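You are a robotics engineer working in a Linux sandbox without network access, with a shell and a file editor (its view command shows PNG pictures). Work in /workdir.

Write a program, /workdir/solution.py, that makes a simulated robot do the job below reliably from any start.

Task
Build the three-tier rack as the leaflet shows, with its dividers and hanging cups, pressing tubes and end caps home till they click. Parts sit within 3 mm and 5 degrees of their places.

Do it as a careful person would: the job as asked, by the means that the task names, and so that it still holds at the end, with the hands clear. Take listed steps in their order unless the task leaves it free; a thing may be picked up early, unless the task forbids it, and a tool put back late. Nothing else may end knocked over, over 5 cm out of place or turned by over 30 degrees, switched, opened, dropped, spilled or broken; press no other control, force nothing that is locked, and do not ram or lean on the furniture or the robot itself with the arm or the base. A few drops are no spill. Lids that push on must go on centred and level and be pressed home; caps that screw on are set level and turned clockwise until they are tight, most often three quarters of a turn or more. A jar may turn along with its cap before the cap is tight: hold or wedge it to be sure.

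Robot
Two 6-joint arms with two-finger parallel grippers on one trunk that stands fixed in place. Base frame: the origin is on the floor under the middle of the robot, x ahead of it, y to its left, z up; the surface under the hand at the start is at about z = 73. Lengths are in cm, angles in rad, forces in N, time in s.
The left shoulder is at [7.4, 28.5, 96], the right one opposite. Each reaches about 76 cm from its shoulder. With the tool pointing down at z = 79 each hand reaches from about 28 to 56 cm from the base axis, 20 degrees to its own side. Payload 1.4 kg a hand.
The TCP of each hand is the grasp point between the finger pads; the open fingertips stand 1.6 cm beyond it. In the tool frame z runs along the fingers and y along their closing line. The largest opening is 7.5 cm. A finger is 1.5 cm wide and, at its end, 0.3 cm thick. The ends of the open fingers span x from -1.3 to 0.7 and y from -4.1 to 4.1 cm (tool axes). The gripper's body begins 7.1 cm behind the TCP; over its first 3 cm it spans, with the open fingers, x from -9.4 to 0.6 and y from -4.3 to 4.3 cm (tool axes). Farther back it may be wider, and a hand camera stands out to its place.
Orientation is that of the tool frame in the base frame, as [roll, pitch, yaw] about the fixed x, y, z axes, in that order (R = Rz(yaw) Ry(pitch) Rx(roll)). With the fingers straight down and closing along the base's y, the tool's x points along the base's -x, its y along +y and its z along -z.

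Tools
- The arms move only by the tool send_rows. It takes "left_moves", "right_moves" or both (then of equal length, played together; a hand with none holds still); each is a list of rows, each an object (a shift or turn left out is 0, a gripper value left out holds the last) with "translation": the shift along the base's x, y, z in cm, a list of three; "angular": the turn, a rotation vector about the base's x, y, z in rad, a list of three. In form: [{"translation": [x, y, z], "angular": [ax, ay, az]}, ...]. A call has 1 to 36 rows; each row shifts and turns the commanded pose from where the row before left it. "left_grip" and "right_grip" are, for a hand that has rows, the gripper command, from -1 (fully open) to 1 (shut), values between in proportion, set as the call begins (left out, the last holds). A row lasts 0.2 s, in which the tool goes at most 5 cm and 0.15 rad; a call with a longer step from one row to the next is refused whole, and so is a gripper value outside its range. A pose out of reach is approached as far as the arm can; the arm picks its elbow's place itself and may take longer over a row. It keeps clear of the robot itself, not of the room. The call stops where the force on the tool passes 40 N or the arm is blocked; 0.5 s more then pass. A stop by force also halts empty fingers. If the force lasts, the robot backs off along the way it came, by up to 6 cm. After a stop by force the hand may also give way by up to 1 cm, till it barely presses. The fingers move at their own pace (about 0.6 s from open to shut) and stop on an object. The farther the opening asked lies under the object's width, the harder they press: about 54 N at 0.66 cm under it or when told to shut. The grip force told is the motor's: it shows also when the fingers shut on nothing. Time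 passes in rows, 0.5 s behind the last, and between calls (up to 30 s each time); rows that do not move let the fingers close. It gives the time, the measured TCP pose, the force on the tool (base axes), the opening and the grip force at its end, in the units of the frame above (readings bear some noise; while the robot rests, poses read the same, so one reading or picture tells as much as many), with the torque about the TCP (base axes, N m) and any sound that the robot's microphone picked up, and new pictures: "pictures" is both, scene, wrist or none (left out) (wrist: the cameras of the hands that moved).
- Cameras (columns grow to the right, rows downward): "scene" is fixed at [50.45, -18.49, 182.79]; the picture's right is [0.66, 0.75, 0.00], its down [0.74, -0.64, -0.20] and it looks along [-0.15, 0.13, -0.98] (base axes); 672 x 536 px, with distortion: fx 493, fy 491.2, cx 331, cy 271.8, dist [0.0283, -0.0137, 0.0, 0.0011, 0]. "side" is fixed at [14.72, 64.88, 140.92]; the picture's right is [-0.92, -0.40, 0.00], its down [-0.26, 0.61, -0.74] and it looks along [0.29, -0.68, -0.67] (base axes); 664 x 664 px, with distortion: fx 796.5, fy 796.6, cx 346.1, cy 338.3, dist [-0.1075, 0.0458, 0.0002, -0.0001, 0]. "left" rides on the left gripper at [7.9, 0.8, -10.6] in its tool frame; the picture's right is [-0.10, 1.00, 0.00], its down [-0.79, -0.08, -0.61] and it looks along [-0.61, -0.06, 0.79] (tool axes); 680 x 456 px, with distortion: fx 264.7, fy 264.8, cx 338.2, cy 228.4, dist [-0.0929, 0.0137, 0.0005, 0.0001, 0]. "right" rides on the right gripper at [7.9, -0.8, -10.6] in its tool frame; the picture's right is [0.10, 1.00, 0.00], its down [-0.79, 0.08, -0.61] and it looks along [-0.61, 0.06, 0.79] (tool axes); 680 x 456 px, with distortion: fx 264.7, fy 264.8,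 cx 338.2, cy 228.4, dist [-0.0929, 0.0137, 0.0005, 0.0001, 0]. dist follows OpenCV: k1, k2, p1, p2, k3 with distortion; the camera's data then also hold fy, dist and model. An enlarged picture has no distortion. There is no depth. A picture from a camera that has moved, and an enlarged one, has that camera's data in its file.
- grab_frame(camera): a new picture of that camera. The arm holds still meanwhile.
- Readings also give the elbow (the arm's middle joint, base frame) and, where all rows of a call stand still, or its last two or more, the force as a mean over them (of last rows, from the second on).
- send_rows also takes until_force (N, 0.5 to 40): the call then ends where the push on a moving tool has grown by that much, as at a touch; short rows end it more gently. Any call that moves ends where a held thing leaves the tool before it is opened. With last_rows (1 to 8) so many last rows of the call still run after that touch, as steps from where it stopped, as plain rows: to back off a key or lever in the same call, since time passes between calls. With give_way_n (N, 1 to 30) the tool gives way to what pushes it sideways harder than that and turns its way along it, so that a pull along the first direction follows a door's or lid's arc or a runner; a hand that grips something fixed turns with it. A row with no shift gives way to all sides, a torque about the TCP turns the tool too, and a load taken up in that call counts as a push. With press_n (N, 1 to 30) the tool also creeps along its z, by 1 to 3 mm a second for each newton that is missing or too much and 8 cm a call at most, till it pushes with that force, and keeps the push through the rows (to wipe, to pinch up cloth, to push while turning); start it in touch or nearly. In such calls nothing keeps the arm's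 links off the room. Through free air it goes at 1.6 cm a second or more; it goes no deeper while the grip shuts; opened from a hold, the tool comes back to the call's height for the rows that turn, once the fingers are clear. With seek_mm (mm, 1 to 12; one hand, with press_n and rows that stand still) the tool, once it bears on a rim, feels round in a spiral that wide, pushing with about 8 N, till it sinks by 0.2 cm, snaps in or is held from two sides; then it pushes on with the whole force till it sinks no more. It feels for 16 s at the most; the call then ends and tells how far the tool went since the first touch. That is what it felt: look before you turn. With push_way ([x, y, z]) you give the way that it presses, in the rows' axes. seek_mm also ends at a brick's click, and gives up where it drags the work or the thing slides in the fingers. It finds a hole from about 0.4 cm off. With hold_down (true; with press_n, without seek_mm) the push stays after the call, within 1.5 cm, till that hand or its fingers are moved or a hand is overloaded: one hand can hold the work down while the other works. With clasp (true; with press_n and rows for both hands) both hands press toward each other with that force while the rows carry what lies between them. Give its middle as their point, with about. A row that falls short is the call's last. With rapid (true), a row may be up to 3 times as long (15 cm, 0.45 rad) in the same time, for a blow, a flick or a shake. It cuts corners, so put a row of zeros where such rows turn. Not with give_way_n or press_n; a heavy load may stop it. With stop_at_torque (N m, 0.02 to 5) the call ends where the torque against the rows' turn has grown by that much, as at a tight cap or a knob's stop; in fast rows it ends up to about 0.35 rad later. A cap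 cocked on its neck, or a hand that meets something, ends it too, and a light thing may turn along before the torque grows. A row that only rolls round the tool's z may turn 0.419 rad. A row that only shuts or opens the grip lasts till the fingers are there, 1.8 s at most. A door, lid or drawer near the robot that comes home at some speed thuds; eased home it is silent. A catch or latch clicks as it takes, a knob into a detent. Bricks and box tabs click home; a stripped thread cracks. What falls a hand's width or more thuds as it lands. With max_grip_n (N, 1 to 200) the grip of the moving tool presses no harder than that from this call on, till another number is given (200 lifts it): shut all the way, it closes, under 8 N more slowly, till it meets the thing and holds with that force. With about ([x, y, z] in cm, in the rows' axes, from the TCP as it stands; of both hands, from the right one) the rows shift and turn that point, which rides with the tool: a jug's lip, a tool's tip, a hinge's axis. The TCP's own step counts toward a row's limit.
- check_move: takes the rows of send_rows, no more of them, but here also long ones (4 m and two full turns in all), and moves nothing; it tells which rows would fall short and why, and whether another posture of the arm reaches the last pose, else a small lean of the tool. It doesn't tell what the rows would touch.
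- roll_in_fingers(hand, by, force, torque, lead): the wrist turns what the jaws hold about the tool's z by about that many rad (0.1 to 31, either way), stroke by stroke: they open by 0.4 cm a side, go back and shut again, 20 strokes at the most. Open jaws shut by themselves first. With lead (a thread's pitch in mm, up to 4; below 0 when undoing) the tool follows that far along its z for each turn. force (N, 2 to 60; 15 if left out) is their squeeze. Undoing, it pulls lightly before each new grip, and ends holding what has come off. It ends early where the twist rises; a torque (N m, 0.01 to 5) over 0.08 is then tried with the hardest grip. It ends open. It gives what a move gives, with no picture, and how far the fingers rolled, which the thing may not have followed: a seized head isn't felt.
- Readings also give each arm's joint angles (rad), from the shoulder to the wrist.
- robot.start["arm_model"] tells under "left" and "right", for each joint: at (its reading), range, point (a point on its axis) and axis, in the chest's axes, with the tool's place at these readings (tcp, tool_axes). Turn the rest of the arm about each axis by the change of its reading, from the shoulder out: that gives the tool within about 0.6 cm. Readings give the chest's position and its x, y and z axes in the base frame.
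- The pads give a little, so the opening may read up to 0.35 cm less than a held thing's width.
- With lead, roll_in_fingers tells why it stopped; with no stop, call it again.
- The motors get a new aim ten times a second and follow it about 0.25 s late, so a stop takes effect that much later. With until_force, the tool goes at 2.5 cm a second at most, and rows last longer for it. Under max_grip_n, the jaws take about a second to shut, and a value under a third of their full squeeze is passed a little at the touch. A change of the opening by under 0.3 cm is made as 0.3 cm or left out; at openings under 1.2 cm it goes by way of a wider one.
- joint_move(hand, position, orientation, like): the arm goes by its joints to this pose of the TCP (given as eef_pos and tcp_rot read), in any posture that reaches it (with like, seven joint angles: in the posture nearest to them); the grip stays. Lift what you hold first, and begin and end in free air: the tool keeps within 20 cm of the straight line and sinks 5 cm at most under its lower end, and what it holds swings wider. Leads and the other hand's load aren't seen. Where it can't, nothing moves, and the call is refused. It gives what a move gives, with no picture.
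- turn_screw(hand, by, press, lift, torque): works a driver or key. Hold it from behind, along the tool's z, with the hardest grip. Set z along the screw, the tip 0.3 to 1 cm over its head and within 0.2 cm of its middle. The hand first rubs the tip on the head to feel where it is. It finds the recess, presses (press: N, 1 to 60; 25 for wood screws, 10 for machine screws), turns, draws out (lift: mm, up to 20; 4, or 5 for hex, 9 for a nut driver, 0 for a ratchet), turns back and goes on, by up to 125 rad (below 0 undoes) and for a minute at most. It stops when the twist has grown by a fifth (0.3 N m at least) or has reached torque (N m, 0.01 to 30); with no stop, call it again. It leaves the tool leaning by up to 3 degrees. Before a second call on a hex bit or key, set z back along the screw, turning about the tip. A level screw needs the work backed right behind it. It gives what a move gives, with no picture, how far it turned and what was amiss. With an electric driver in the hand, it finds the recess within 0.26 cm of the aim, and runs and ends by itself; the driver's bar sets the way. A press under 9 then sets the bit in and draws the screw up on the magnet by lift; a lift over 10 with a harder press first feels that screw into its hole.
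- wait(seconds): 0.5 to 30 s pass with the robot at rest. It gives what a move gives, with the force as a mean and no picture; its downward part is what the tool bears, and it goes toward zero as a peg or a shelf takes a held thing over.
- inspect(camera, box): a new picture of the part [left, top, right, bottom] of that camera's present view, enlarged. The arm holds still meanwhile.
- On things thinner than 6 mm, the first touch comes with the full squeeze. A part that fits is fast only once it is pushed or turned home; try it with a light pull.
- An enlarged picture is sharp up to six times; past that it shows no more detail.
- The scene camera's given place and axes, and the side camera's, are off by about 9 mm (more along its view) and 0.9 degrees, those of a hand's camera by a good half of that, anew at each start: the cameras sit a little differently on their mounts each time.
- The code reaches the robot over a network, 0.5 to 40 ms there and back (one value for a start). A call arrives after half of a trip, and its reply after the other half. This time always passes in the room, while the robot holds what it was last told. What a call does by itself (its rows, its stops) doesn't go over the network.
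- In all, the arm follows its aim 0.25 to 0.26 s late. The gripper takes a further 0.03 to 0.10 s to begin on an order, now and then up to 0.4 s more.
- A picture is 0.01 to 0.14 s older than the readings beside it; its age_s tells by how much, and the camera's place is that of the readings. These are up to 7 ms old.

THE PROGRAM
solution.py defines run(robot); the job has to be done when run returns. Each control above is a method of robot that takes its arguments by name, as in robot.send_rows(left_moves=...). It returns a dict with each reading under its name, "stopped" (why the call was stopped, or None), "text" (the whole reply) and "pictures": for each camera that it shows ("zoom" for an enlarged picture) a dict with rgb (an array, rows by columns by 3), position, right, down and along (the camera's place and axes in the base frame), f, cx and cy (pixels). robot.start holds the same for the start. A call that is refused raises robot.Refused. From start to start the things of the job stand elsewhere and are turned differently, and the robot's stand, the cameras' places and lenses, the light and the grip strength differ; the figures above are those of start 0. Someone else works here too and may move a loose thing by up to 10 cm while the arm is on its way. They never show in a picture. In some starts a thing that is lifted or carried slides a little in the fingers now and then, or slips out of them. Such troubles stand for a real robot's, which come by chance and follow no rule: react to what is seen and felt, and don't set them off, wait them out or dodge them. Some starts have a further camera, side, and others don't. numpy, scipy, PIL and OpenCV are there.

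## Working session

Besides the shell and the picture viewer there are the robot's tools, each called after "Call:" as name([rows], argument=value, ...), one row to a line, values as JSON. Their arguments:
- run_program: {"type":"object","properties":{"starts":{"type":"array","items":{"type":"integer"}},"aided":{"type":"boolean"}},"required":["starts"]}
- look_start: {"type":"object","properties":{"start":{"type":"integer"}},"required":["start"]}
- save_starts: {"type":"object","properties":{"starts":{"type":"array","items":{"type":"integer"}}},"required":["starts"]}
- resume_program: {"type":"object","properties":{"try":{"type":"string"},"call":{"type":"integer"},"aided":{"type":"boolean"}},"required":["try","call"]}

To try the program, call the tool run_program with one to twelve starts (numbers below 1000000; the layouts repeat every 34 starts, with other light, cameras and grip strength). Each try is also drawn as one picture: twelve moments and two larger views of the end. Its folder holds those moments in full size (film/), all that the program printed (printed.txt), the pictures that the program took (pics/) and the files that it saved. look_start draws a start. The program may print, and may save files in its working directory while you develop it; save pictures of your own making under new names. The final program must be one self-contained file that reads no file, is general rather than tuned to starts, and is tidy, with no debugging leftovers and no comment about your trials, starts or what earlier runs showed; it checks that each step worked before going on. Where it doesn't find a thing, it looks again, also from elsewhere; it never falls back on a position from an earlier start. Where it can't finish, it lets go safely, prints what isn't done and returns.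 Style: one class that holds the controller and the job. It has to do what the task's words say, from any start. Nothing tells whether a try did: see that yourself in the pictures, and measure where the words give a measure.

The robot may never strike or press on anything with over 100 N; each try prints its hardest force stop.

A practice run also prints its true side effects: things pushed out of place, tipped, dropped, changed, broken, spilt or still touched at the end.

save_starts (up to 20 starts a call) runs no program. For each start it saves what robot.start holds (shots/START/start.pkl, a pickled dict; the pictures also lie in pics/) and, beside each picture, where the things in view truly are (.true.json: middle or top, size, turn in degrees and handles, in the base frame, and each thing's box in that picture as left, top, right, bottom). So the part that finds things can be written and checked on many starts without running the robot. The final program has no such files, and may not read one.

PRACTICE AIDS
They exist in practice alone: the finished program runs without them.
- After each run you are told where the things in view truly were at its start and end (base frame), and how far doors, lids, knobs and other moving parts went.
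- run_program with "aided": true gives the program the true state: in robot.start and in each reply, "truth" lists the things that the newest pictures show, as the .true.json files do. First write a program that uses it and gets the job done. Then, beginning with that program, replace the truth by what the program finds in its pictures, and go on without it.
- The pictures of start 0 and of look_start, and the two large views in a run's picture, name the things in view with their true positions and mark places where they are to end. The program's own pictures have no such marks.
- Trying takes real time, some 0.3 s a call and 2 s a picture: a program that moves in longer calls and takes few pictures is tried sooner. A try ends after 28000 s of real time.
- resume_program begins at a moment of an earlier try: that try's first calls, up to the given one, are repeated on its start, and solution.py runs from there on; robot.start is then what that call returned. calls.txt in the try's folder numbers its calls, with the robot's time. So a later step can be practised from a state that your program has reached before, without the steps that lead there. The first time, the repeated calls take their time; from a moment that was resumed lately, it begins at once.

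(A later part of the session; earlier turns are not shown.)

```bash
cd /workdir && cat dev/src/a_geom.py dev/src/b_vis.py
```

```text
"""Builds the three-tier rack with two arms.

Every part has an edge model. The models are fitted to the pictures, and a
Kalman filter joins the fits into one estimate of the parts, the cameras'
mounts and the arms' joint errors. Each part is picked up, lined up by sight,
pressed home and checked. Lengths are in cm, angles in rad, forces in N.
"""
import re
from contextlib import suppress
from functools import cache
from itertools import product
from types import SimpleNamespace

import cv2
import numpy as np
from numpy.linalg import inv, norm
from scipy.sparse.csgraph import dijkstra
from scipy.spatial import ConvexHull
from scipy.spatial.transform import Rotation

DEG = np.pi / 180
UP = np.array([0., 0., 1.])
TABLE, MAT = 73.6, (18.0, 43.0)
Record = type("Record", (SimpleNamespace,), {"__eq__": object.__eq__})


# ---------------------------------------------------------------- poses

def unit(v):
    return v / (norm(v, axis=-1, keepdims=True) + 1e-12)


def pose(place=(0, 0, 0), turn=(0, 0, 0)):
    """The 4 x 4 matrix of a place and a rotation vector."""
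    T = np.eye(4)
    T[:3, :3] = cv2.Rodrigues(np.array(turn, float))[0]
    T[:3, 3] = place
    return T


def frame(axes, place):
    """The 4 x 4 matrix of a place and three axes, made orthonormal."""
    return pose(place, Rotation.from_matrix(np.transpose(axes)).as_rotvec())


def twist(T):
    """Place and rotation vector of a pose, as six numbers."""
    return np.r_[T[:3, 3], Rotation.from_matrix(T[:3, :3]).as_rotvec()]


def gap(A, B):
    """The shift and the turn that lead from pose A to pose B."""
    return B[:3, 3] - A[:3, 3], Rotation.from_matrix(B[:3, :3] @ A[:3, :3].T).as_rotvec()


def shifted(T, by):
    return pose(by) @ T


def apply(T, points):
    return np.asarray(points) @ T[:3, :3].T + T[:3, 3]


def carried(poses, points):
    """The points as each of many poses places them."""
    return points @ poses[:, :3, :3].transpose(0, 2, 1) + poses[:, None, :3, 3]


def adjoint(T):
    R = T[:3, :3]
    return np.block([[R, np.cross(T[:3, 3], R.T).T], [np.zeros((3, 3)), R]])


def downward(yaw, tilt):
    """Tool axes: fingers down, then leant forward by tilt, facing yaw."""
    return pose(turn=yaw * UP) @ pose(turn=(0, np.pi - tilt, 0))


# ---------------------------------------------------------------- shapes

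def ring(radius, z, centre=(0, 0), count=32):
    angle = np.arange(count) * 2 * np.pi / count
    return np.c_[centre + radius * np.c_[np.cos(angle), np.sin(angle)], np.full(count, z)]


def rounded(a, b, radius, z, centre=(0, 0)):
    """A rectangle of half sides a and b with round corners."""
    angle = (np.arange(4)[:, None] + np.linspace(0, 1, 5)).ravel() * np.pi / 2
    corner = np.repeat([(1, 1), (-1, 1), (-1, -1), (1, -1)], 5, 0) * (a - radius, b - radius)
    return np.c_[centre + corner + radius * np.c_[np.cos(angle), np.sin(angle)], np.full(20, z)]


def loft(rings, pitch=0.22):
    """Points on the convex edges of the skin through the rings.

    A row holds the point, the normals of its two faces, whether the edge is
    sharp, and the point at which its visibility is tested.
    """
    V = np.array(rings)
    W = np.roll(V, -1, 1)
    normal = unit(np.cross(W[:-1] - V[1:], W[1:] - V[:-1]))
    middle = (V[:-1] + V[1:] + W[:-1] + W[1:]) / 4
    around = V[1:-1], W[1:-1], normal[:-1], normal[1:], middle[1:] - middle[:-1]
    across = V[:-1], V[1:], np.roll(normal, 1, 1), normal, middle - np.roll(middle, 1, 1)
    A, B, n1, n2, step = (np.r_[a.reshape(-1, 3), b.reshape(-1, 3)] for a, b in zip(around, across))
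    bend = (n1 * n2).sum(1)
    convex = ((n2 - n1) * step).sum(1) > 1e-4
    count = np.maximum(np.round(norm(B - A, axis=1) / pitch), 1).astype(int) * convex
    i = np.repeat(np.arange(len(A)), count)
    t = (np.arange(len(i)) - (np.cumsum(count) - count)[i] + 0.5) / count[i]
    P = A[i] + t[:, None] * (B - A)[i]
    return np.c_[P, n1[i], n2[i], bend[i] < np.cos(35 * DEG), P]


def corners(low, high):
    return np.array(list(product(*zip(low, high))), float)


def solid(points):
    """The convex hull of points, as bounding planes and as a bounding box."""
    low, high = points.min(0), points.max(0)
    return Record(planes=np.unique(ConvexHull(points).equations.round(4), axis=0), points=points,
                  centre=(low + high) / 2, half=(high - low) / 2)


def skin(points, pitch):
    """Points about a pitch apart all over the convex hull of points."""
    cloud = [points]
    for triangle in points[ConvexHull(points).simplices]:
        n = int(2 * norm(triangle - np.roll(triangle, 1, 0), axis=1).max() / pitch) + 1
        cloud.append(np.array([(i, j, n - i - j) for i in range(n + 1) for j in range(n + 1 - i)]) @ triangle / n)
    cloud = np.vstack(cloud)
    return cloud[np.unique((cloud / pitch).round(), axis=0, return_index=True)[1]]


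def shape(edges, *bodies):
    """Edges to be fitted, and convex bodies that hide and obstruct."""
    points = np.vstack(bodies)
    low, high = points.min(0), points.max(0)
    return Record(edges=np.vstack(edges or [np.zeros((0, 13))]), solids=[solid(body) for body in bodies],
                  box=corners(low, high), centre=(low + high) / 2, points=points)


def fence(T, low, high):
    """A box to keep off, as a (pose, shape) pair."""
    return T, shape([], corners(low, high))


def block(a, b, low, high, centre=(0, 0)):
    square = np.array([(1, 1), (-1, 1), (-1, -1), (1, -1)])
    return [np.c_[centre + square * (a, b) * k, np.full(4, z)]
            for k, z in ((0, low), (1, low), (1, high), (0, high))]


def walls(a, b, thick, height):
    """The floor and the four walls of an open box, as convex bodies."""
    wall = [corners((a - thick, 0.3 - b, 0), (a, b - 0.3, height)),
            corners((0.3 - a, b - thick, 0), (a - 0.3, b, height))]
    floor = corners((0.3 - a, 0.3 - b, 0), (a - 0.3, b - 0.3, 0.3))
    return wall + [w * (-1, -1, 1) for w in wall] + [floor]


def turned(*sections):
    """A round part from the (radius, height) outlines of its convex sections."""
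    outline = [point for section in sections for point in section]
    outline = [(0, outline[0][1])] + outline + [(0, outline[-1][1])]
    return shape([loft([ring(r, z) for r, z in outline], 0.15)],
                 *(np.vstack([ring(r, z, count=8) for r, z in section]) for section in sections))


TRAY_HEIGHT, TRAY_FLOOR = 3.6, 0.4
SOCKETS = [(x * 8.975, y * 4.0) for x, y in product((1, -1), repeat=2)]


def tray_shape():
    """Its origin is the middle of the bottom; the long walls run along x."""
    a, b, thick, top = 8.0, 5.5, 0.25, TRAY_HEIGHT
    edges = [loft([rounded(a - 1, b - 1, 0.6, 0), rounded(a, b, 0.6, 0), rounded(a, b, 0.6, top - 0.03),
                   rounded(a - thick, b - thick, 0.35, top - 0.03),
                   rounded(a - thick, b - thick, 0.35, TRAY_FLOOR)], 0.3)]
    edges[0] = edges[0][(abs(edges[0][:, 0]) < a - 0.1) | (abs(abs(edges[0][:, 1]) - 4) > 0.9)]
    bodies = walls(a, b, thick, top - 0.03)
    for centre in SOCKETS:
        outline = (0.765, 0), (1.175, 0), (1.175, top), (0.765, top), (0.57, top - 0.18), (0.57, 2)
        socket = loft([ring(r, z, centre) for r, z in outline])
        socket[socket[:, 2] > top - 0.2, 12] = top
        edges.append(socket[abs(socket[:, 0]) > a + 0.1])
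        bodies.append(np.r_[ring(1.175, 0, centre, 10), ring(1.175, top, centre, 10)])
    return shape(edges, *bodies)


def tube_shape(length):
    """Its origin is the middle of the lower shoulder."""
    return turned([(0.33, -1.5), (0.55, -1.27), (0.55, 0)], [(0.8, 0), (0.8, length)],
                  [(0.55, length), (0.55, length + 0.8), (0.3, length + 1.2)])


def cap_shape():
    """Its origin is the middle of the head's underside; the dome shows no creases."""
    cap = turned([(0.38, -1.2), (0.55, -1.0), (0.55, 0)], [(1.05, 0), (1.05, 1.2), (0.85, 1.6), (0.4, 1.8)])
    cap.edges[cap.edges[:, 2] > 0.5, 9] = 0
    return cap


def cup_shape():
    """Its origin is the middle of the bottom; the hook is on the +y side."""
    a, b, thick, rim, top = 2.5, 1.69, 0.23, 4.54, 4.84
    body = [rounded(a - 1, b - 1, 0.48, 0), rounded(a, b, 0.48, 0), rounded(a, b, 0.48, rim),
            rounded(a - thick, b - thick, 0.25, rim), rounded(a - thick, b - thick, 0.25, 0.3)]
    roof, lip = block(1.41, 0.48, top - 0.25, top, (0, 1.925)), block(1.41, 0.13, 3, top - 0.25, (0, 2.275))
    hook = np.r_[loft(roof, 0.1), loft(lip, 0.1)]
    hook = hook[(abs(hook[:, 2] - top + 0.25) > 0.01) | (hook[:, 1] < 2.1)]
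    hook = hook[(hook[:, 2] > 3.6) | (hook[:, 1] > 2.4)]
    return shape([loft(body, 0.15), hook], *walls(a, b, thick, rim), np.vstack(roof), np.vstack(lip))


def slab_shape(a, b, height, bevel=0):
    rings = block(a - bevel, b - bevel, bevel, height - bevel)
    return shape([loft(rings)], corners((-a, -b, 0), (a, b, height)))


FINGER = [(-4.55, 1.02, -4.76, 1.72), (-1.4, 0.83, -2.73, 0.63), (0.2, 0.71, -1.72, 0.41), (1.55, 0.63, -0.49, 0.28)]


def finger_rings(width):
    """Sections of the +y finger, from FINGER's height, two sides and thickness."""
    return [np.array([(near, width / 2 + thick, z), (far, width / 2 + 0.3 * thick, z),
                      (far, width / 2, z), (near, width / 2, z)]) for z, near, far, thick in FINGER]


def finger_edges(width):
    """The fingers' outline as their own camera sees it."""
    rings = finger_rings(width)
    edges = loft(rings + [np.tile(rings[-1].mean(0), (4, 1))], 0.1)
    x, y, z = edges[:, :3].T
    edges = edges[np.where(x > 0, y > width / 2 + 0.01, z > -2.5)]
    return np.r_[edges, edges * np.r_[np.tile((1, -1, 1), 3), 1, 1, -1, 1]]


@cache
def hand_shape(width, side):
    """Fingers, gripper body, wrist motors, and last the camera on its stick."""
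    y = width / 2
    rings = [corners((-9.5, y, -7.6), (1.0, y + 3.4, -6))] + finger_rings(width)
    rings[1][1, 1] = y + 1.9
    finger = [np.r_[rings[0], rings[1]], np.r_[rings[1], rings[2]],
              np.r_[rings[2], rings[4], rings[4] + (0, 0, 0.05)]]
    return shape([], *finger, *(f * (1, -1, 1) for f in finger),
                 corners((-9.5, -4.6, -9.4), (1.0, 4.6, -6.8)), corners((-7.6, -3.3, -22), (-1.2, 3.3, -9)),
                 corners((-2, side * 0.8 - 0.7, -13.5), (8, side * 0.8 + 0.7, -12)),
                 corners((6.9, side * 0.8 - 1.4, -14.1), (10.3, side * 0.8 + 1.4, -10.6)))


@cache
def hand_skin(side):
    """Points on the shut hand, and how each moves as the fingers open."""
    points = [skin(s.points, pitch) for s, pitch in zip(hand_shape(0, side).solids, (2, 1.2, 0.6) * 2 + (2.5, 3, 2, 2))]
    opening = np.repeat([0.5] * 3 + [-0.5] * 3 + [0] * 4, list(map(len, points)))
    return np.vstack(points), opening[:, None] * (0, 1, 0)


# ---------------------------------------------------------------- pictures

def lens(picture):
    """A picture with its lens data; camera points map to it by project."""
    rgb = picture["rgb"]
    return Record(rgb=rgb, size=np.array(rgb.shape[1::-1]), dist=picture.get("dist"), blurs={},
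                  f=np.array([picture["f"], picture.get("fy", picture["f"])]),
                  c=np.array([picture["cx"], picture["cy"]]) - 0.5)


def camera_pose(picture):
    return frame([picture[k] for k in ("right", "down", "along")], picture["position"])


def project(view, points):
    u = points[..., :2] / np.maximum(points[..., 2:], 0.5)
    if view.dist is not None:
        k1, k2, p1, p2 = view.dist[:4]
        x, y = u[..., 0], u[..., 1]
        r2 = np.minimum(x * x + y * y, 4)
        k = 1 + k1 * r2 + k2 * r2 * r2
        u = np.stack([x * k + 2 * p1 * x * y + p2 * (r2 + 2 * x * x),
                      y * k + 2 * p2 * x * y + p1 * (r2 + 2 * y * y)], -1)
    return u * view.f + view.c


GAMMA = 1.8


def blurred(view, sigma):
    if sigma not in view.blurs:
        view.blurs[sigma] = cv2.GaussianBlur(((view.rgb.astype(np.float32) + 20) / 128) ** GAMMA, (0, 0), sigma)
    return view.blurs[sigma]


def sample(image, pixels):
    pixels = pixels.astype(np.float32)
    return cv2.remap(image, pixels[..., 0], pixels[..., 1], cv2.INTER_LINEAR,
                     borderMode=cv2.BORDER_REPLICATE)


def hidden(points, blockers):
    """Which points, in camera axes, lie behind a (pose, solids) blocker."""
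    out = np.zeros(len(points), bool)
    rays = unit(points)
    for T, solids in blockers:
        centres = apply(T, [s.centre for s in solids])
        radii = norm([s.half for s in solids], axis=1)
        near = (rays @ centres.T) ** 2 > (centres ** 2).sum(1) - radii ** 2
        for k in np.flatnonzero(near.any(0)):
            i = np.flatnonzero(near[:, k] & ~out)
            normals = solids[k].planes[:, :3] @ T[:3, :3].T
            room = normals @ T[:3, 3] - solids[k].planes[:, 3] - 0.04
            rate = points[i] @ normals.T
            t = room / np.where(abs(rate) < 1e-9, 1e-9, rate)
            out[i] = np.where(rate < 0, t, 0).max(1) < np.where(rate >= 0, t, 1).min(1)
    return out


def outline(view, T, edges, up, blockers=()):
    """The edge points that show when the shape has pose T in camera axes.

    Each gets its normal in the picture, and the side that should be the
    brighter one because it faces up (0 where that is unknown).
    """
    eye = unit(inv(T)[:3, 3] - edges[:, :3])
    a, b = (eye * edges[:, 3:6]).sum(1), (eye * edges[:, 6:9]).sum(1)
    keep = np.where(edges[:, 9] > 0, np.maximum(a, b) > 0.03, a * b < 0)
    X = apply(T, edges[:, :3])
    u = project(view, X[keep])
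    keep[keep] = (X[keep, 2] > 2) & (u > 4).all(1) & (u < view.size - 5).all(1)
    keep[keep] = ~hidden(apply(T, edges[keep, 10:]), blockers)
    edges, X, a, b = edges[keep], X[keep], a[keep], b[keep]
    tangent = unit(np.cross(edges[:, 3:6], edges[:, 6:9])) @ T[:3, :3].T
    tangent = unit(project(view, X + 0.02 * tangent) - project(view, X))
    l1, l2 = edges[:, 3:6] @ up, edges[:, 6:9] @ up
    light = np.where(a > 0.1, l1, 0.6 * (l2 < 0.6) * l2 / 0.6) - np.where(b > 0.1, l2, (l1 < 0.6) * l1)
    return Record(points=edges[:, :3], normals=tangent[:, ::-1] * (1, -1), kept=keep,
                  bright=np.sign(light) * (abs(light) > 0.25) * edges[:, 9])


def find_edges(view, pixels, line, reach):
    """Offset and contrast of the likeliest picture edge along each normal."""
    sigma = 0.8 if reach < 4 else 1.2 if reach < 8 else 1.8
    steps = np.arange(-reach - 2, reach + 3)
    path = pixels[:, None] + steps[:, None] * line.normals[:, None]
    side = 2 * sigma * line.normals[:, None, ::-1] * (1, -1)
    strips = [sample(blurred(view, sigma), path + k * side) for k in (-1, 0, 1)]
    total = sum(strips)
    light = total.mean(1, keepdims=True) / 3 * GAMMA
    slope = (total[:, 2:] - total[:, :-2]) / 6 / light
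    skew = (strips[2] - strips[0])[:, 1:-1] / (4 * sigma) / light
    strength = np.sqrt((slope ** 2).mean(-1)) * sigma
    merit = strength - 1.5 * np.sqrt((skew ** 2).mean(-1)) * sigma
    merit *= np.where(line.bright[:, None] * slope.mean(-1) < 0, 0.3, 1)
    peak = (strength[:, 1:-1] >= strength[:, :-2]) & (strength[:, 1:-1] > strength[:, 2:])
    merit = np.clip(merit[:, 1:-1], 0, 0.05) * peak
    best = (merit * np.exp(-1.4 * (steps[2:-2] / reach) ** 2)).argmax(1)
    rows = np.arange(len(pixels))
    a, b, c = (strength[rows, best + k] for k in range(3))
    fine = np.clip((a - c) / np.minimum(2 * (a - 2 * b + c), -1e-6), -0.5, 0.5)
    return best - reach + fine, merit[rows, best]


def edge_maps(view, shrink):
    """Edge strength for 16 signed and 8 unsigned directions, spread a little."""
    key = "maps", shrink
    if key not in view.blurs:
        image = cv2.resize(cv2.log(blurred(view, 1.2)) / GAMMA, None, fx=1 / shrink, fy=1 / shrink,
                           interpolation=cv2.INTER_AREA)
        gx, gy = (cv2.Sobel(image, -1, *order, scale=1 / 8) for order in ((1, 0), (0, 1)))
        xx, yy, xy = (gx * gx).mean(-1), (gy * gy).mean(-1), (gx * gy).mean(-1)
        size = np.sqrt(np.hypot(xx - yy, 2 * xy))
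        angle = np.arctan2(2 * xy, xx - yy) / 2
        angle += np.pi * (gx.mean(-1) * np.cos(angle) + gy.mean(-1) * np.sin(angle) < 0)
        sector, size = angle * 8 / np.pi, size ** 2 / (size ** 2 + 0.02 ** 2)
        maps = [size * np.clip(1.7 - abs((sector - k + 8) % 16 - 8), 0, 1) for k in range(16)]
        maps += [maps[k] + maps[k + 8] for k in range(8)]
        view.blurs[key] = np.stack([cv2.GaussianBlur(cv2.dilate(m.astype(np.float32), None), (0, 0), 0.8)
                                    for m in maps])
    return view.blurs[key]


def edge_score(view, shrink, points, line, pick):
    """Mean edge strength under each set of camera points."""
    maps = edge_maps(view, shrink)
    normals, bright = line.normals[pick], line.bright[pick]
    sector = np.round(np.arctan2(normals[:, 1], normals[:, 0]) * 8 / np.pi).astype(int)
    sector = np.where(bright == 0, 16 + sector % 8, (sector + 8 * (bright < 0)) % 16)
    u = np.floor((project(view, points) + 0.5) / shrink).astype(int)
    return maps[sector, u[..., 1].clip(0, maps.shape[1] - 1), u[..., 0].clip(0, maps.shape[2] - 1)].mean(-1)


def coarse_search(view, T, cov, line, blur):
    """The best twist out of rounds of random ones, drawn ever closer."""
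    rng = np.random.default_rng(0)
    pick = rng.permutation(len(line.points))[:130]
    root = np.linalg.cholesky(cov)
    draws = 1.3 * rng.normal(size=(3000 if blur > 12 else 600, 6))
    for shrink in (8, 6, 4, 4, 2, 2)[0 if blur > 30 else 2 if blur > 8 else 4:]:
        x = draws @ root.T
        turn = T[:3, :3] @ Rotation.from_rotvec(x[:, 3:]).as_matrix()
        points = line.points[pick] @ turn.transpose(0, 2, 1) + apply(T, x[:, :3])[:, None]
        score = edge_score(view, shrink, points, line, pick) - 0.002 * (draws ** 2).sum(1)
        best = draws[np.argsort(-score)[:25]]
        spread = 0.4 * np.cov(best.T) + 0.0004 * np.eye(6)
        draws = np.r_[best, best[rng.integers(0, 12, 700)] + rng.multivariate_normal(np.zeros(6), spread, 700)]
    return root @ draws[0]


def pixel_rates(view, T, line):
    """The edge points' pixels, and their motion along the normals per twist."""
    X = apply(T, line.points)
    u = project(view, X)
    rate = np.stack([((project(view, X + 1e-3 * e) - u) * line.normals).sum(1) for e in np.eye(3)], 1)
    rate = 1e3 * rate @ T[:3, :3]
    return u, np.c_[rate, np.cross(line.points, rate)]


def fit_shape(view, prior, cov, edges, up, blockers):
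    """Fits a shape's pose in camera axes, given a prior and its covariance.

    blockers(T) lists what may hide the shape when it has pose T. The result
    holds the share of edge points that were found, and what the picture says
    about the twist from the prior, in information form.
    """
    line = outline(view, prior, edges, up, blockers(prior))
    if len(line.points) < 25:
        return None
    cov = cov + 1e-8 * np.eye(6)
    rates = pixel_rates(view, prior, line)[1]
    blur = np.sqrt(((rates @ cov) * rates).sum(1).mean())
    x = coarse_search(view, prior, cov, line, blur) if blur > 2 else np.zeros(6)
    T = prior @ pose(x[:3], x[3:])
    for stage, reach in enumerate((7, 5, 4, 3, 3)):
        if stage == 3 or (stage == 0 and blur > 2):
            line = outline(view, T, edges, up, blockers(T))
            if len(line.points) < 25:
                return None
        u, rates = pixel_rates(view, T, line)
        offset, merit = find_edges(view, u, line, reach)
        x, step = twist(inv(prior) @ T), np.zeros(6)
        for _ in range(4):
            miss = offset - rates @ step
            weight = np.minimum(merit / 0.02, 1) ** 2 / (1 + (miss / (0.2 * reach)) ** 2) ** 1.5
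            weight /= 1.5 + len(weight) / 150
            info = (rates.T * weight) @ rates
            pull = (rates.T * weight) @ (offset + rates @ x)
            step = np.linalg.solve(info + inv(cov), pull) - x
        T = T @ pose(step[:3], step[3:])
    found = (abs(offset - rates @ step) < 1.6) & (merit > 0.005)
    x = x + step
    return Record(T=T, info=info, pull=pull, quality=found.mean(), found=found, line=line,
                  surprise=np.sqrt(x @ inv(cov) @ x), blur=blur)


def better(fit, other):
    """By how much a fit finds more edge points than another, both in share and in number."""
    return min(fit.quality, fit.found.sum() / len(other.found)) - other.quality


TINTS = {"mat": (0, 0, 0), "shade": (0, 0, -0.12), "wood": (0.23, -0.3, 0.02), "cream": (0.04, -0.08, 0.13),
         "white": (0.08, -0.12, 0.02), "green": (-0.23, -0.16, 0.04), "pink": (0.33, 0.05, 0.08),
         "yellow": (0.22, -0.62, -0.02), "blue": (-0.1, 0.1, -0.03), "purple": (0.15, 0.24, -0.05)}


def tints(view):
    """For each pixel, red and blue against green, and a little of the brightness."""
    logs = cv2.log(cv2.GaussianBlur(view.rgb.astype(np.float32) + 4, (0, 0), 0.7))
    return logs @ np.float32([(1, 0, 0.08), (-1, -1, 0.08), (0, 1, 0.08)])


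def likeness(view, tint):
    """For each pixel, the odds that it has this tint rather than another, given the mat's grey."""
    if tint not in view.blurs:
        seen = tints(view) - view.eye.grey
        odds = {name: 1 / (0.002 + ((seen - np.float32(t)) ** 2).sum(-1)) ** 3 for name, t in TINTS.items()}
        view.blurs[tint] = sum(odds[name] for name in tint.split()) / sum(odds.values())
    return view.blurs[tint]


def silhouette(view, things):
    """The pixels that (pose, solids) things cover."""
    mask = np.zeros(view.size[::-1], np.uint8)
    for T, solids in things:
        for X in (apply(T, s.points) for s in solids):
            if X[:, 2].min() > 1:
                u = project(view, X).clip(-2000, 3000) * 8
                cv2.fillConvexPoly(mask, cv2.convexHull(u.round().astype(np.int32)), 1, shift=3)
    return mask > 0


def raster(a, b, z=0.0, step=0.4):
    """A level grid of points with half sides a and b."""
    return np.stack(np.broadcast_arrays(np.arange(-a, a, step)[:, None], np.arange(-b, b, step), z), -1)


def patches(image, sides, yaws, rim):
    """For each pixel, how much brighter than its rim a rectangle there is at best, and at which yaw."""
    half = int(norm(sides) / 2 + rim + 1)
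    x, y = np.mgrid[-half:half + 1, -half:half + 1]
    scores = []
    for yaw in yaws:
        w = (x + 1j * y) * np.exp(-1j * yaw)
        out = np.maximum(abs(w.real) - sides[0] / 2, abs(w.imag) - sides[1] / 2)
        inner, outer = (out < 0) & (out > -rim), (out > 0) & (out < rim)
        scores.append(cv2.filter2D(image, -1, inner / inner.sum() - outer / outer.sum(),
                                   borderType=cv2.BORDER_CONSTANT))
    return np.max(scores, 0), yaws[np.argmax(scores, 0)]
```

```bash
cd /workdir && cat dev/src/c_arm.py dev/src/d_parts.py; cat dev/src/f_find.py
```

```text
# ---------------------------------------------------------------- arms

JOINTS = [0, 1, 3, 4, 5, 6]


def screw(point, axis):
    S = np.zeros((4, 4))
    S[:3] = np.c_[np.cross(np.eye(3), axis), np.cross(point, axis)]
    return S


def links(screws, q):
    """How far each of the six links has moved at joint angles q."""
    T, moved = np.eye(4), []
    for S, angle in zip(screws, np.moveaxis(q, -1, 0)):
        angle = angle[..., None, None]
        T = T @ (np.eye(4) + np.sin(angle) * S + (1 - np.cos(angle)) * S @ S)
        moved.append(T)
    return moved


def arm_model(start, name):
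    """The joints and the tool of an arm, with all joints at zero."""
    model, chest = start["arm_model"][name], np.array(start["chest position"])
    at, limits, points, axes = (np.array(model[k])[JOINTS] for k in ("at", "range", "point", "axis"))
    back = links(map(screw, points + chest, unit(axes)), -at)
    points = np.array([apply(T, p) for T, p in zip(back, points + chest)])
    axes = np.round([T[:3, :3] @ a for T, a in zip(back, axes)])
    home = back[-1] @ frame(model["tool_axes"], model["tcp"] + chest)
    home[:3, :3] = home[:3, :3].round()
    screws = list(map(screw, points, axes))
    points[4, 0] = points[5, 0]
    return Record(name=name, side=-axes[0, 2], limits=limits, points=points, home=home, screws=screws)


def forward(arm, q):
    return links(arm.screws, q)[-1] @ arm.home


def inverse(arm, T):
    """Joint angles for tool poses T; out of reach, the elbow comes out straight."""
    move, s = T @ inv(arm.home), arm.side
    wrist = move[..., :3, :3] @ arm.points[4] + move[..., :3, 3] - arm.points[0]
    yaw = np.arctan2(wrist[..., 1], wrist[..., 0])
    M = Rotation.from_rotvec(-yaw[..., None] * UP).as_matrix() @ move[..., :3, :3]
    pitch = np.arctan2(-s * M[..., 0, 1], -s * M[..., 2, 1])
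    shoulder, upper, fore, last = np.diff(arm.points[:5], axis=0) @ (1j, 0, 1)
    span = wrist[..., 2] + 1j * norm(wrist[..., :2], axis=-1) - shoulder - last * np.exp(1j * pitch)
    cosine = (abs(span) ** 2 - abs(upper) ** 2 - abs(fore) ** 2) / abs(2 * upper * fore)
    elbow = np.arccos(cosine.clip(-1, 1)) - np.angle(fore / upper)
    lean = np.angle(span / (upper + fore * np.exp(1j * elbow)))
    return np.stack([-s * yaw, lean, elbow, np.angle(np.exp(1j * (pitch - lean - elbow))),
                     np.arccos(M[..., 1, 1].clip(-1, 1)),
                     np.arctan2(-s * M[..., 1, 0], s * M[..., 1, 2])], -1)


def joint_rates(arm, q):
    """The tool's twist about the base's origin per unit of each joint angle."""
    S = [T @ S @ inv(T) for T, S in zip(links(arm.screws, q), arm.screws)]
    return np.array(S)[:, (0, 1, 2, 2, 0, 1), (3, 3, 3, 1, 2, 0)].T


def strain(arm, q):
    """Grows as joints near their limits or the elbow straightens; 1 or more is out of reach."""
    low, high = arm.limits.T + [(0, 0, 0.45, 0, 0.25, 0), (0, 0, 0, 0, -0.25, 0)]
    return np.clip(1.2 - np.minimum(q - low, high - q) / 0.35, 0, None).max(-1) ** 2


def limb_shapes(arm):
    """Upper arm, forearm and wrist link, with all joints at zero."""
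    ball = corners((-3.4, -4, -3.4), (3.4, 4, 3.4))
    shoulder, elbow, pitch, wrist = arm.points[1:5, None] + ball
    bodies = (shoulder, elbow), (elbow, pitch), (pitch, wrist - (5.5, 0, 0), wrist)
    return [shape([], np.vstack(body)) for body in bodies]


def clearance(points, obstacles, reach=3.0):
    """How far, up to reach, each point keeps off the (pose, shape) obstacles."""
    flat = points.reshape(-1, 3)
    x, y, z = flat.T.copy()
    room = np.full(len(flat), reach, float)
    for T, body in obstacles:
        box = apply(T, body.box)
        low, high = box.min(0) - reach, box.max(0) + reach
        i = np.flatnonzero((x > low[0]) & (x < high[0]) & (y > low[1]) & (y < high[1])
                           & (z > low[2]) & (z < high[2]))
        local = apply(inv(T), flat[i]).T
        for s in body.solids if len(i) else ():
            d = abs(local - s.centre[:, None]) - s.half[:, None]
            room[i] = np.minimum(room[i], norm(np.maximum(d, 0), axis=0) + np.minimum(d.max(0), 0))
    return room.reshape(points.shape[:-1])


# ---------------------------------------------------------------- the kit

HOOKS = [pose((x, 7.2, TRAY_HEIGHT - 4.62), np.pi * UP) for x in (-4, 4)]


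def grasps(places, yaws, tilts, width, deep=0.3, cost=0.0, turn=(0, 0, 0), play=2.0):
    """(tool pose, width, opening, cost) for each place, which lies deep beyond the TCP."""
    return [(pose(place, np.multiply(turn, DEG)) @ downward(yaw * DEG, tilt * DEG) @ pose((0, 0, -deep)),
             width, width + play, cost + ((tilt - 15) / 60) ** 2)
            for place, yaw, tilt in product(places, yaws, tilts)]


def kind(body, turns, holds, way, force, rest=np.eye(4), ribs=(), tight=2):
    """A kind of part.

    turns are the poses in which it looks the same, and holds its grasps. It
    goes into its seat through the poses of way, and clicks at less than force
    if that is not zero. On that way it needs a fine aim along its first tight
    axes. By itself it lies on the mat as rest has it.
    """
    points, opening = hand_skin(1)
    own = [(np.eye(4), body), *ribs]
    holds = [hold for hold in holds
             if clearance(apply(hold[0], points + opening * (hold[1] + 1.2)), own).min() > 0.3]
    tools, widths, openings, costs = map(np.array, zip(*holds))
    return dict(shape=body, skin=skin(body.points, 1.0), turns=np.array(turns), way=way, force=force,
                rest=rest, tight=tight, grasps=Record(tools=tools, widths=widths, openings=openings, costs=costs))


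def spins(count):
    return [pose(turn=UP * 2 * np.pi * k / count) for k in range(count)]


def raised(*heights):
    return [pose(height * UP) for height in heights]


def on_side(radius, middle):
    return pose((-middle, 0, radius), (0, np.pi / 2, 0))


def tray_kind(ribs, between):
    """It is taken by an end wall, or by a long wall between the dividers' ribs."""
    tilts = range(-20, 51, 10)
    holds = grasps([(7.875, 0, 2.7)], (90, -90), tilts, 0.25)
    for x, (sign, yaw) in product(between, ((1, 0), (-1, 180))):
        holds += grasps([(sign * x, 5.375, 2.7)], [yaw], tilts, 0.25, cost=abs(x) / 10)
    ribs = [fence(pose((x, 5, 0)), (-0.55, -1, 0), (0.55, 0.3, 3.4)) for x in ribs]
    return kind(tray_shape(), spins(2), holds, raised(1.9, 0.2), 0, ribs=ribs)


def tube_kind(length):
    holds = grasps([(0, 0, length - 2)], [0], range(-60, 91, 10), 1.6)
    holds += grasps([(0, 0, length - 2), (0, 0, length / 2)], [0], range(-90, 91, 10), 1.6, 1.05, 1.0)
    return kind(tube_shape(length), spins(24), holds, raised(2.1, 0.6), 22, on_side(0.8, length / 2))


def cap_kind():
    """It is taken by its head; lying in a tight spot, also with little play or by its two ends."""
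    holds = []
    for tilt in range(-50, 91, 10):
        low = 0.6 * np.cos(tilt * DEG) + 0.6 * abs(np.sin(tilt * DEG))
        holds += grasps([(0, 0, 0.3 + low)], [0], [tilt], 2.1, 1.0)
        holds += grasps([(0, 0, 0.3 + low)], [0], [tilt], 2.1, 1.15, 1.5, play=0.9) if tilt > 20 else []
    for play, cost in (2, 1), (0.9, 2):
        holds += grasps([(0, 0, 0.3)], (0, 180), [0], 3.0, 1.15, cost, (90, 0, 0), play)
    return kind(cap_shape(), spins(24), holds, raised(1.8, 0.4), 22, on_side(1.05, 0.6))


def divider_kind():
    """It has little play, so one corner goes in first and feels for the wall."""
    holds = grasps([(0, 0, 3)], [90], range(-30, 61, 10), 0.4)
    holds += grasps([(0, -2.5, 3)], [90], range(20, 61, 10), 0.4, cost=0.5)
    way = [pose((0, -y, z), (tilt * DEG, 0, 0)) @ pose((0, 5.15, 0)) for y, z, tilt in
           ((5.0, 3.8, 8), (5.0, 2.0, 8), (5.5, 2.0, 8), (5.5, 1.9, 0), (5.25, 0.2, 0))]
    return kind(slab_shape(0.2, 5.15, 4, 0.03), spins(2), holds, way, 0, on_side(0.2, 2), tight=1)


def cup_kind():
    tilts = range(-30, 61, 10)
    holds = grasps([(0, -0.3, 3.5)], (90, -90), tilts, 5.0)
    for sign in (1, -1):
        holds += grasps([(-0.6 * sign, -1.575, 4.0)], [90 - 90 * sign], tilts, 0.25, cost=0.5)
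        holds += grasps([(x, -0.35 * sign, 4.0) for x in (2.385, -2.385)], [90 * sign], tilts, 0.25, 0.9, 1.0)
    way = [pose(place) for place in ((0, -1.2, 2.3), (0, 0.25, 2.3), (0, 0.25, 0.7), (0, -0.05, 0.2))]
    return kind(cup_shape(), spins(1), holds, way, 0, tight=1)


def holder_kind(a, height, floor, turn, carries):
    """Its edges leave out what its four parts may hide."""
    body, places = slab_shape(a, 9.2, height), np.array([-6.9, -2.3, 2.3, 6.9])
    body.edges = body.edges[abs(body.edges[:, 1, None] - places).min(1) > 1]
    return dict(shape=body, turns=spins(2), rest=np.eye(4), carries=carries,
                slots=np.array([pose((0, y, floor), turn * UP) for y in places]))


def kit():
    """Each kind of part with its number and its tint, in the order in which to look for them."""
    return {"green tray": (1, "green", tray_kind([0], (2.8, -3.6))), "pink tray": (1, "pink", tray_kind([0], (2.8, -3.6))),
            "cream tray": (1, "cream white", tray_kind((-2.7, 2.7), [-0.5])), "cup": (2, "purple", cup_kind()),
            "holder": (3, "wood", holder_kind(2.2, 1.8, 1.8, 0, ["white tube", "blue tube", "cap"])),
            "divider holder": (1, "wood yellow", holder_kind(2.5, 1.6, 0.6, np.pi / 2, ["divider"])),
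            "divider": (4, "yellow", divider_kind()), "blue tube": (4, "blue", tube_kind(7.5)),
            "white tube": (4, "cream white", tube_kind(10)), "cap": (4, "cream", cap_kind())}

    # ------------------------------------------------------------ finding things

    def from_above(self, view, image, points):
        """An image's values at points of the base frame, and zero where they are out of view."""
        X = apply(inv(self.where(view.eye)), points)
        u = project(view, X)
        return sample(image, u) * ((u > 0) & (u < view.size) & (abs(X[..., :2]) < 1.5 * X[..., 2:])).all(-1)

    def find_mat(self):
        """Finds the grey mat on the wood, and fences off the leaflet behind it and the basket beside it."""
        view = self.picture(self.scene)
        wood = np.clip(tints(view) @ np.float32((2, -2, 0)), 0, 1)
        points = raster(45, 75, TABLE, 0.5) + (45, 0, 0)
        score, yaw = patches(-self.from_above(view, wood, points), 4 * np.array(MAT), np.arange(-14, 15, 2) * DEG, 4)
        best = np.unravel_index(score.argmax(), score.shape)
        self.put(self.table, None, pose(points[best], yaw[best] * UP), (20, 20, 0.2, 0, 0, 0.3))
        self.update(self.relative(self.table, self.scene)[1], np.diag((10, 10, 0, 0, 0, 1e4)), np.zeros(6), 0)
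        self.fences = [fence(pose((MAT[0] + 0.5, 0, 0), (0, 30 * DEG, 0)), (0, -70, 0), (20, 70, 31)),
                       fence(np.eye(4), (-16, MAT[1] + 4, 0), (34, 90, 10))]

    def overview(self, eye):
        """A whole picture, with the mat's grey in it and the pixels that known things take up."""
        view = self.picture(eye)
        view.taken = cv2.dilate(silhouette(view, self.blockers(eye)).astype(np.uint8), None) > 0
        points = apply(self.where(self.table), raster(*MAT, step=1))
        free = self.from_above(view, np.float32(~view.taken), points) > 0.5
        if free.sum() > 100:
            seen = sample(tints(view), project(view, apply(inv(self.where(eye)), points)))[free]
            eye.grey = np.median(seen[norm(seen[:, :2], axis=1) <= np.median(norm(seen[:, :2], axis=1))], 0)
        return view

    def sightings(self, view, part, rest):
        """The likeliest places for a part, from patches of its colour that nothing known explains."""
        taken = view.taken | silhouette(view, self.blockers(view.eye))
        box = apply(rest, part.shape.box)
        rim = -1.5 if "wood" in part.tint else 8
        points = raster(*np.add(MAT, rim), box[:, 2].mean())
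        points = apply(self.where(self.table), points[points[:, 0, 0] < MAT[0]])
        seen = self.from_above(view, likeness(view, part.tint) * ~taken, points)
        sides = np.ptp(box, axis=0)[:2] / 0.4
        score = patches(seen, sides, np.arange(0, 180, 10) * DEG, 4)[0]
        peaks = (score > 0.12) & (score == cv2.dilate(score, np.ones((int(2 * sides.min()),) * 2)))
        return points[peaks][np.argsort(-score[peaks])[:6]]

    def cover(self, view, part, T):
        """How many more pixels of its colour than of others a part covers at pose T, and out of how many."""
        odds = likeness(view, part.tint)[silhouette(view, [(T, part.shape.solids)])]
        return (2 * odds - 1).sum(), max(len(odds), 1)

    def locate(self, part, root, rest, eye, spot):
        """Looks for a part near a spot, turned any way; root is what stands on the mat and carries it."""
        radius = norm(np.ptp(part.shape.box, axis=0)) / 2
        view = self.picture(eye, spot + corners([-radius - 1.5] * 2 + [-2], [radius + 1.5] * 2 + [2]))
        if view is None:
            return False
        back, mat, last = inv(self.where(eye)), self.where(self.table), root.local
        offsets = radius * raster(0.4, 0.4, step=0.05).reshape(-1, 3)
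        shrink = int(np.clip(0.035 * radius * view.f[0] / apply(back, spot)[2], 2, 8))
        guesses = []
        for yaw in np.arange(-90, 90 if len(part.turns) == 2 else 270, 10) * DEG + np.arctan2(*last[1::-1, 0]):
            T = mat @ pose(turn=yaw * UP) @ rest
            T = shifted(T, (spot - apply(T, part.shape.centre)) * (1, 1, 0))
            line = outline(view, back @ T, part.shape.edges, T[2, :3], [(back @ T, part.shape.solids)])
            if len(line.points) > 25:
                pick = slice(None, None, len(line.points) // 150 + 1)
                points = apply(back, apply(T, line.points[pick]) + offsets[:, None])
                scores = edge_score(view, shrink, points, line, pick)
                guesses.append((scores.max(), yaw, shifted(T, offsets[scores.argmax()])))
        fits, yaws, carry = [], [], self.relative(root, part)[0]
        for _, yaw, T in sorted(guesses, key=lambda guess: -guess[0]):
            if len(yaws) < 4 and all(np.cos(yaw - other) < 0.95 for other in yaws):
                yaws.append(yaw)
                self.put(root, self.table, inv(mat) @ T @ carry, GUESSED)
                fit = self.fit(view, part)
                fits += [(fit, root.local, *self.cover(view, part, fit.T))] if fit else []
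        root.local = last
        if not fits:
            return False
        most = max(area for *_, area in fits)
        fit, local, surplus, area = max(fits, key=lambda entry: entry[0].quality + entry[2] / most)
        self.note("locate", part.name, spot, fit.quality, float(surplus / area), np.array([f[0].quality + f[2] / most for f in fits]))
        middle = apply(mat @ local @ inv(carry), part.shape.centre[None])
        room, = clearance(middle, [(self.where(other), other.shape) for other in self.parts])
        if fit.quality < 0.5 or surplus < -0.2 * area or room < 0.1:
            return False
        self.put(root, self.table, local, GUESSED)
        self.update(fit.H, fit.info, fit.pull, fit.floor)
        return True

    def unpack(self, holder, eye):
        """Finds which kind of part a holder carries, and in which of its places; tells whether it has any."""
        slots = np.array([slot for slot in holder.slots if not self.occupant(holder, slot)])
        wanted = {name: [part for part in self.missing if part.name == name] for name in holder.carries}
        if len(slots) == 0 or not any(wanted.values()):
            return False
        view = self.picture(eye, apply(self.where(holder), corners((-6, -10, 0), (6, 10, 13))))
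        scores = {name: np.zeros(len(slots)) for name in wanted}
        for (name, parts), (k, slot) in product(wanted.items(), enumerate(slots)):
            if parts and view:
                self.put(parts[0], holder, slot, IN_HOLDER)
                fit = self.fit(view, parts[0])
                scores[name][k] = fit.quality + np.divide(*self.cover(view, parts[0], fit.T)) / 2 if fit else 0
        self.note("unpack", scores)
        name = max(scores, key=lambda name: np.clip(scores[name] - 0.35, 0, None).sum())
        for part, slot in zip(wanted[name], slots[scores[name] > 0.35]):
            self.put(part, holder, slot, IN_HOLDER)
            self.found(part)
            holder.carries = [name]
        return len(self.family(holder)) > 1

    def occupant(self, base, seat):
        """The part that is known to be in a seat of the base, if any."""
        parts = [part for part in self.parts if part.parent is base and norm(gap(seat, part.local)[0]) < 1]
        return parts[0] if parts else None

    def family(self, root):
        """A part and all that it carries."""
        return [root] + [member for part in self.parts if part.parent is root for member in self.family(part)]

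    def root(self, part):
        """What stands on the mat and carries a part."""
        return part if part.parent is self.table else self.root(part.parent)

    def found(self, part):
        self.missing.remove(part)
        self.parts += [part] + part.cargo

    def lose(self, part):
        """Counts a part as missing, along with what it carries."""
        self.attach(part, self.table)
        part.cargo = self.family(part)[1:]
        self.parts = [other for other in self.parts if other not in [part] + part.cargo]
        self.missing.append(part)

    def search(self, eye):
        """Looks for all missing parts with one camera; a stack of trays shows by its top one."""
        view = self.overview(eye)
        for holder in self.named("holder") + self.named("divider holder"):
            if any(part.name in holder.carries for part in self.missing) and self.look(eye, holder)[0]:
                self.unpack(holder, eye)
        for name in self.kit:
            for root in [part for part in self.missing if part.name == name]:
                part = ([root] + [other for other in root.cargo if other.name.endswith("tray")])[-1]
                rest = root.rest @ self.relative(part, root)[0]
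                for spot in self.sightings(view, part, rest):
                    if self.locate(part, root, rest, eye, spot):
                        self.found(root)
                        if root.cargo or not name.endswith("holder") or self.unpack(root, eye):
                            break
                        self.lose(root)
                else:
                    break

    def search_everywhere(self):
        """Looks for the missing parts from above, and then with the hands' cameras."""
        if self.missing:
            for arm in self.arms:
                self.park(arm)
            self.search(self.scene)
        for y, x in product((-32, -12, 32, 12), (6, -6)):
            arm = self.arms[y < 0]
            if self.missing and arm.load is None:
                self.grip(arm, OPEN)
                if self.watch(arm, apply(self.where(self.table), raster(9, 11, 1, 3).reshape(-1, 3) + (x, y, 0))):
                    self.search(arm.eye)

    def survey(self):
        """Finds the mat and the parts, and how each hand's camera sits, from views of the trays."""
        seen = [self.see_fingers(arm) for arm in self.arms]
        for arm in self.arms[::-1]:
            self.park(arm)
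        self.find_mat()
        self.search(self.scene)
        for arm, known in zip(self.arms, seen):
            trays = [part for part in self.parts if part.name.endswith("tray")]
            for tray in sorted(trays, key=lambda tray: -arm.side * self.where(tray)[1, 3])[:2]:
                self.watch(arm, apply(self.where(tray), tray.skin[::20]))
                known = known or self.see_fingers(arm)
                self.look(arm.eye, tray, margin=4)
            self.park(arm)
        self.search_everywhere()
```

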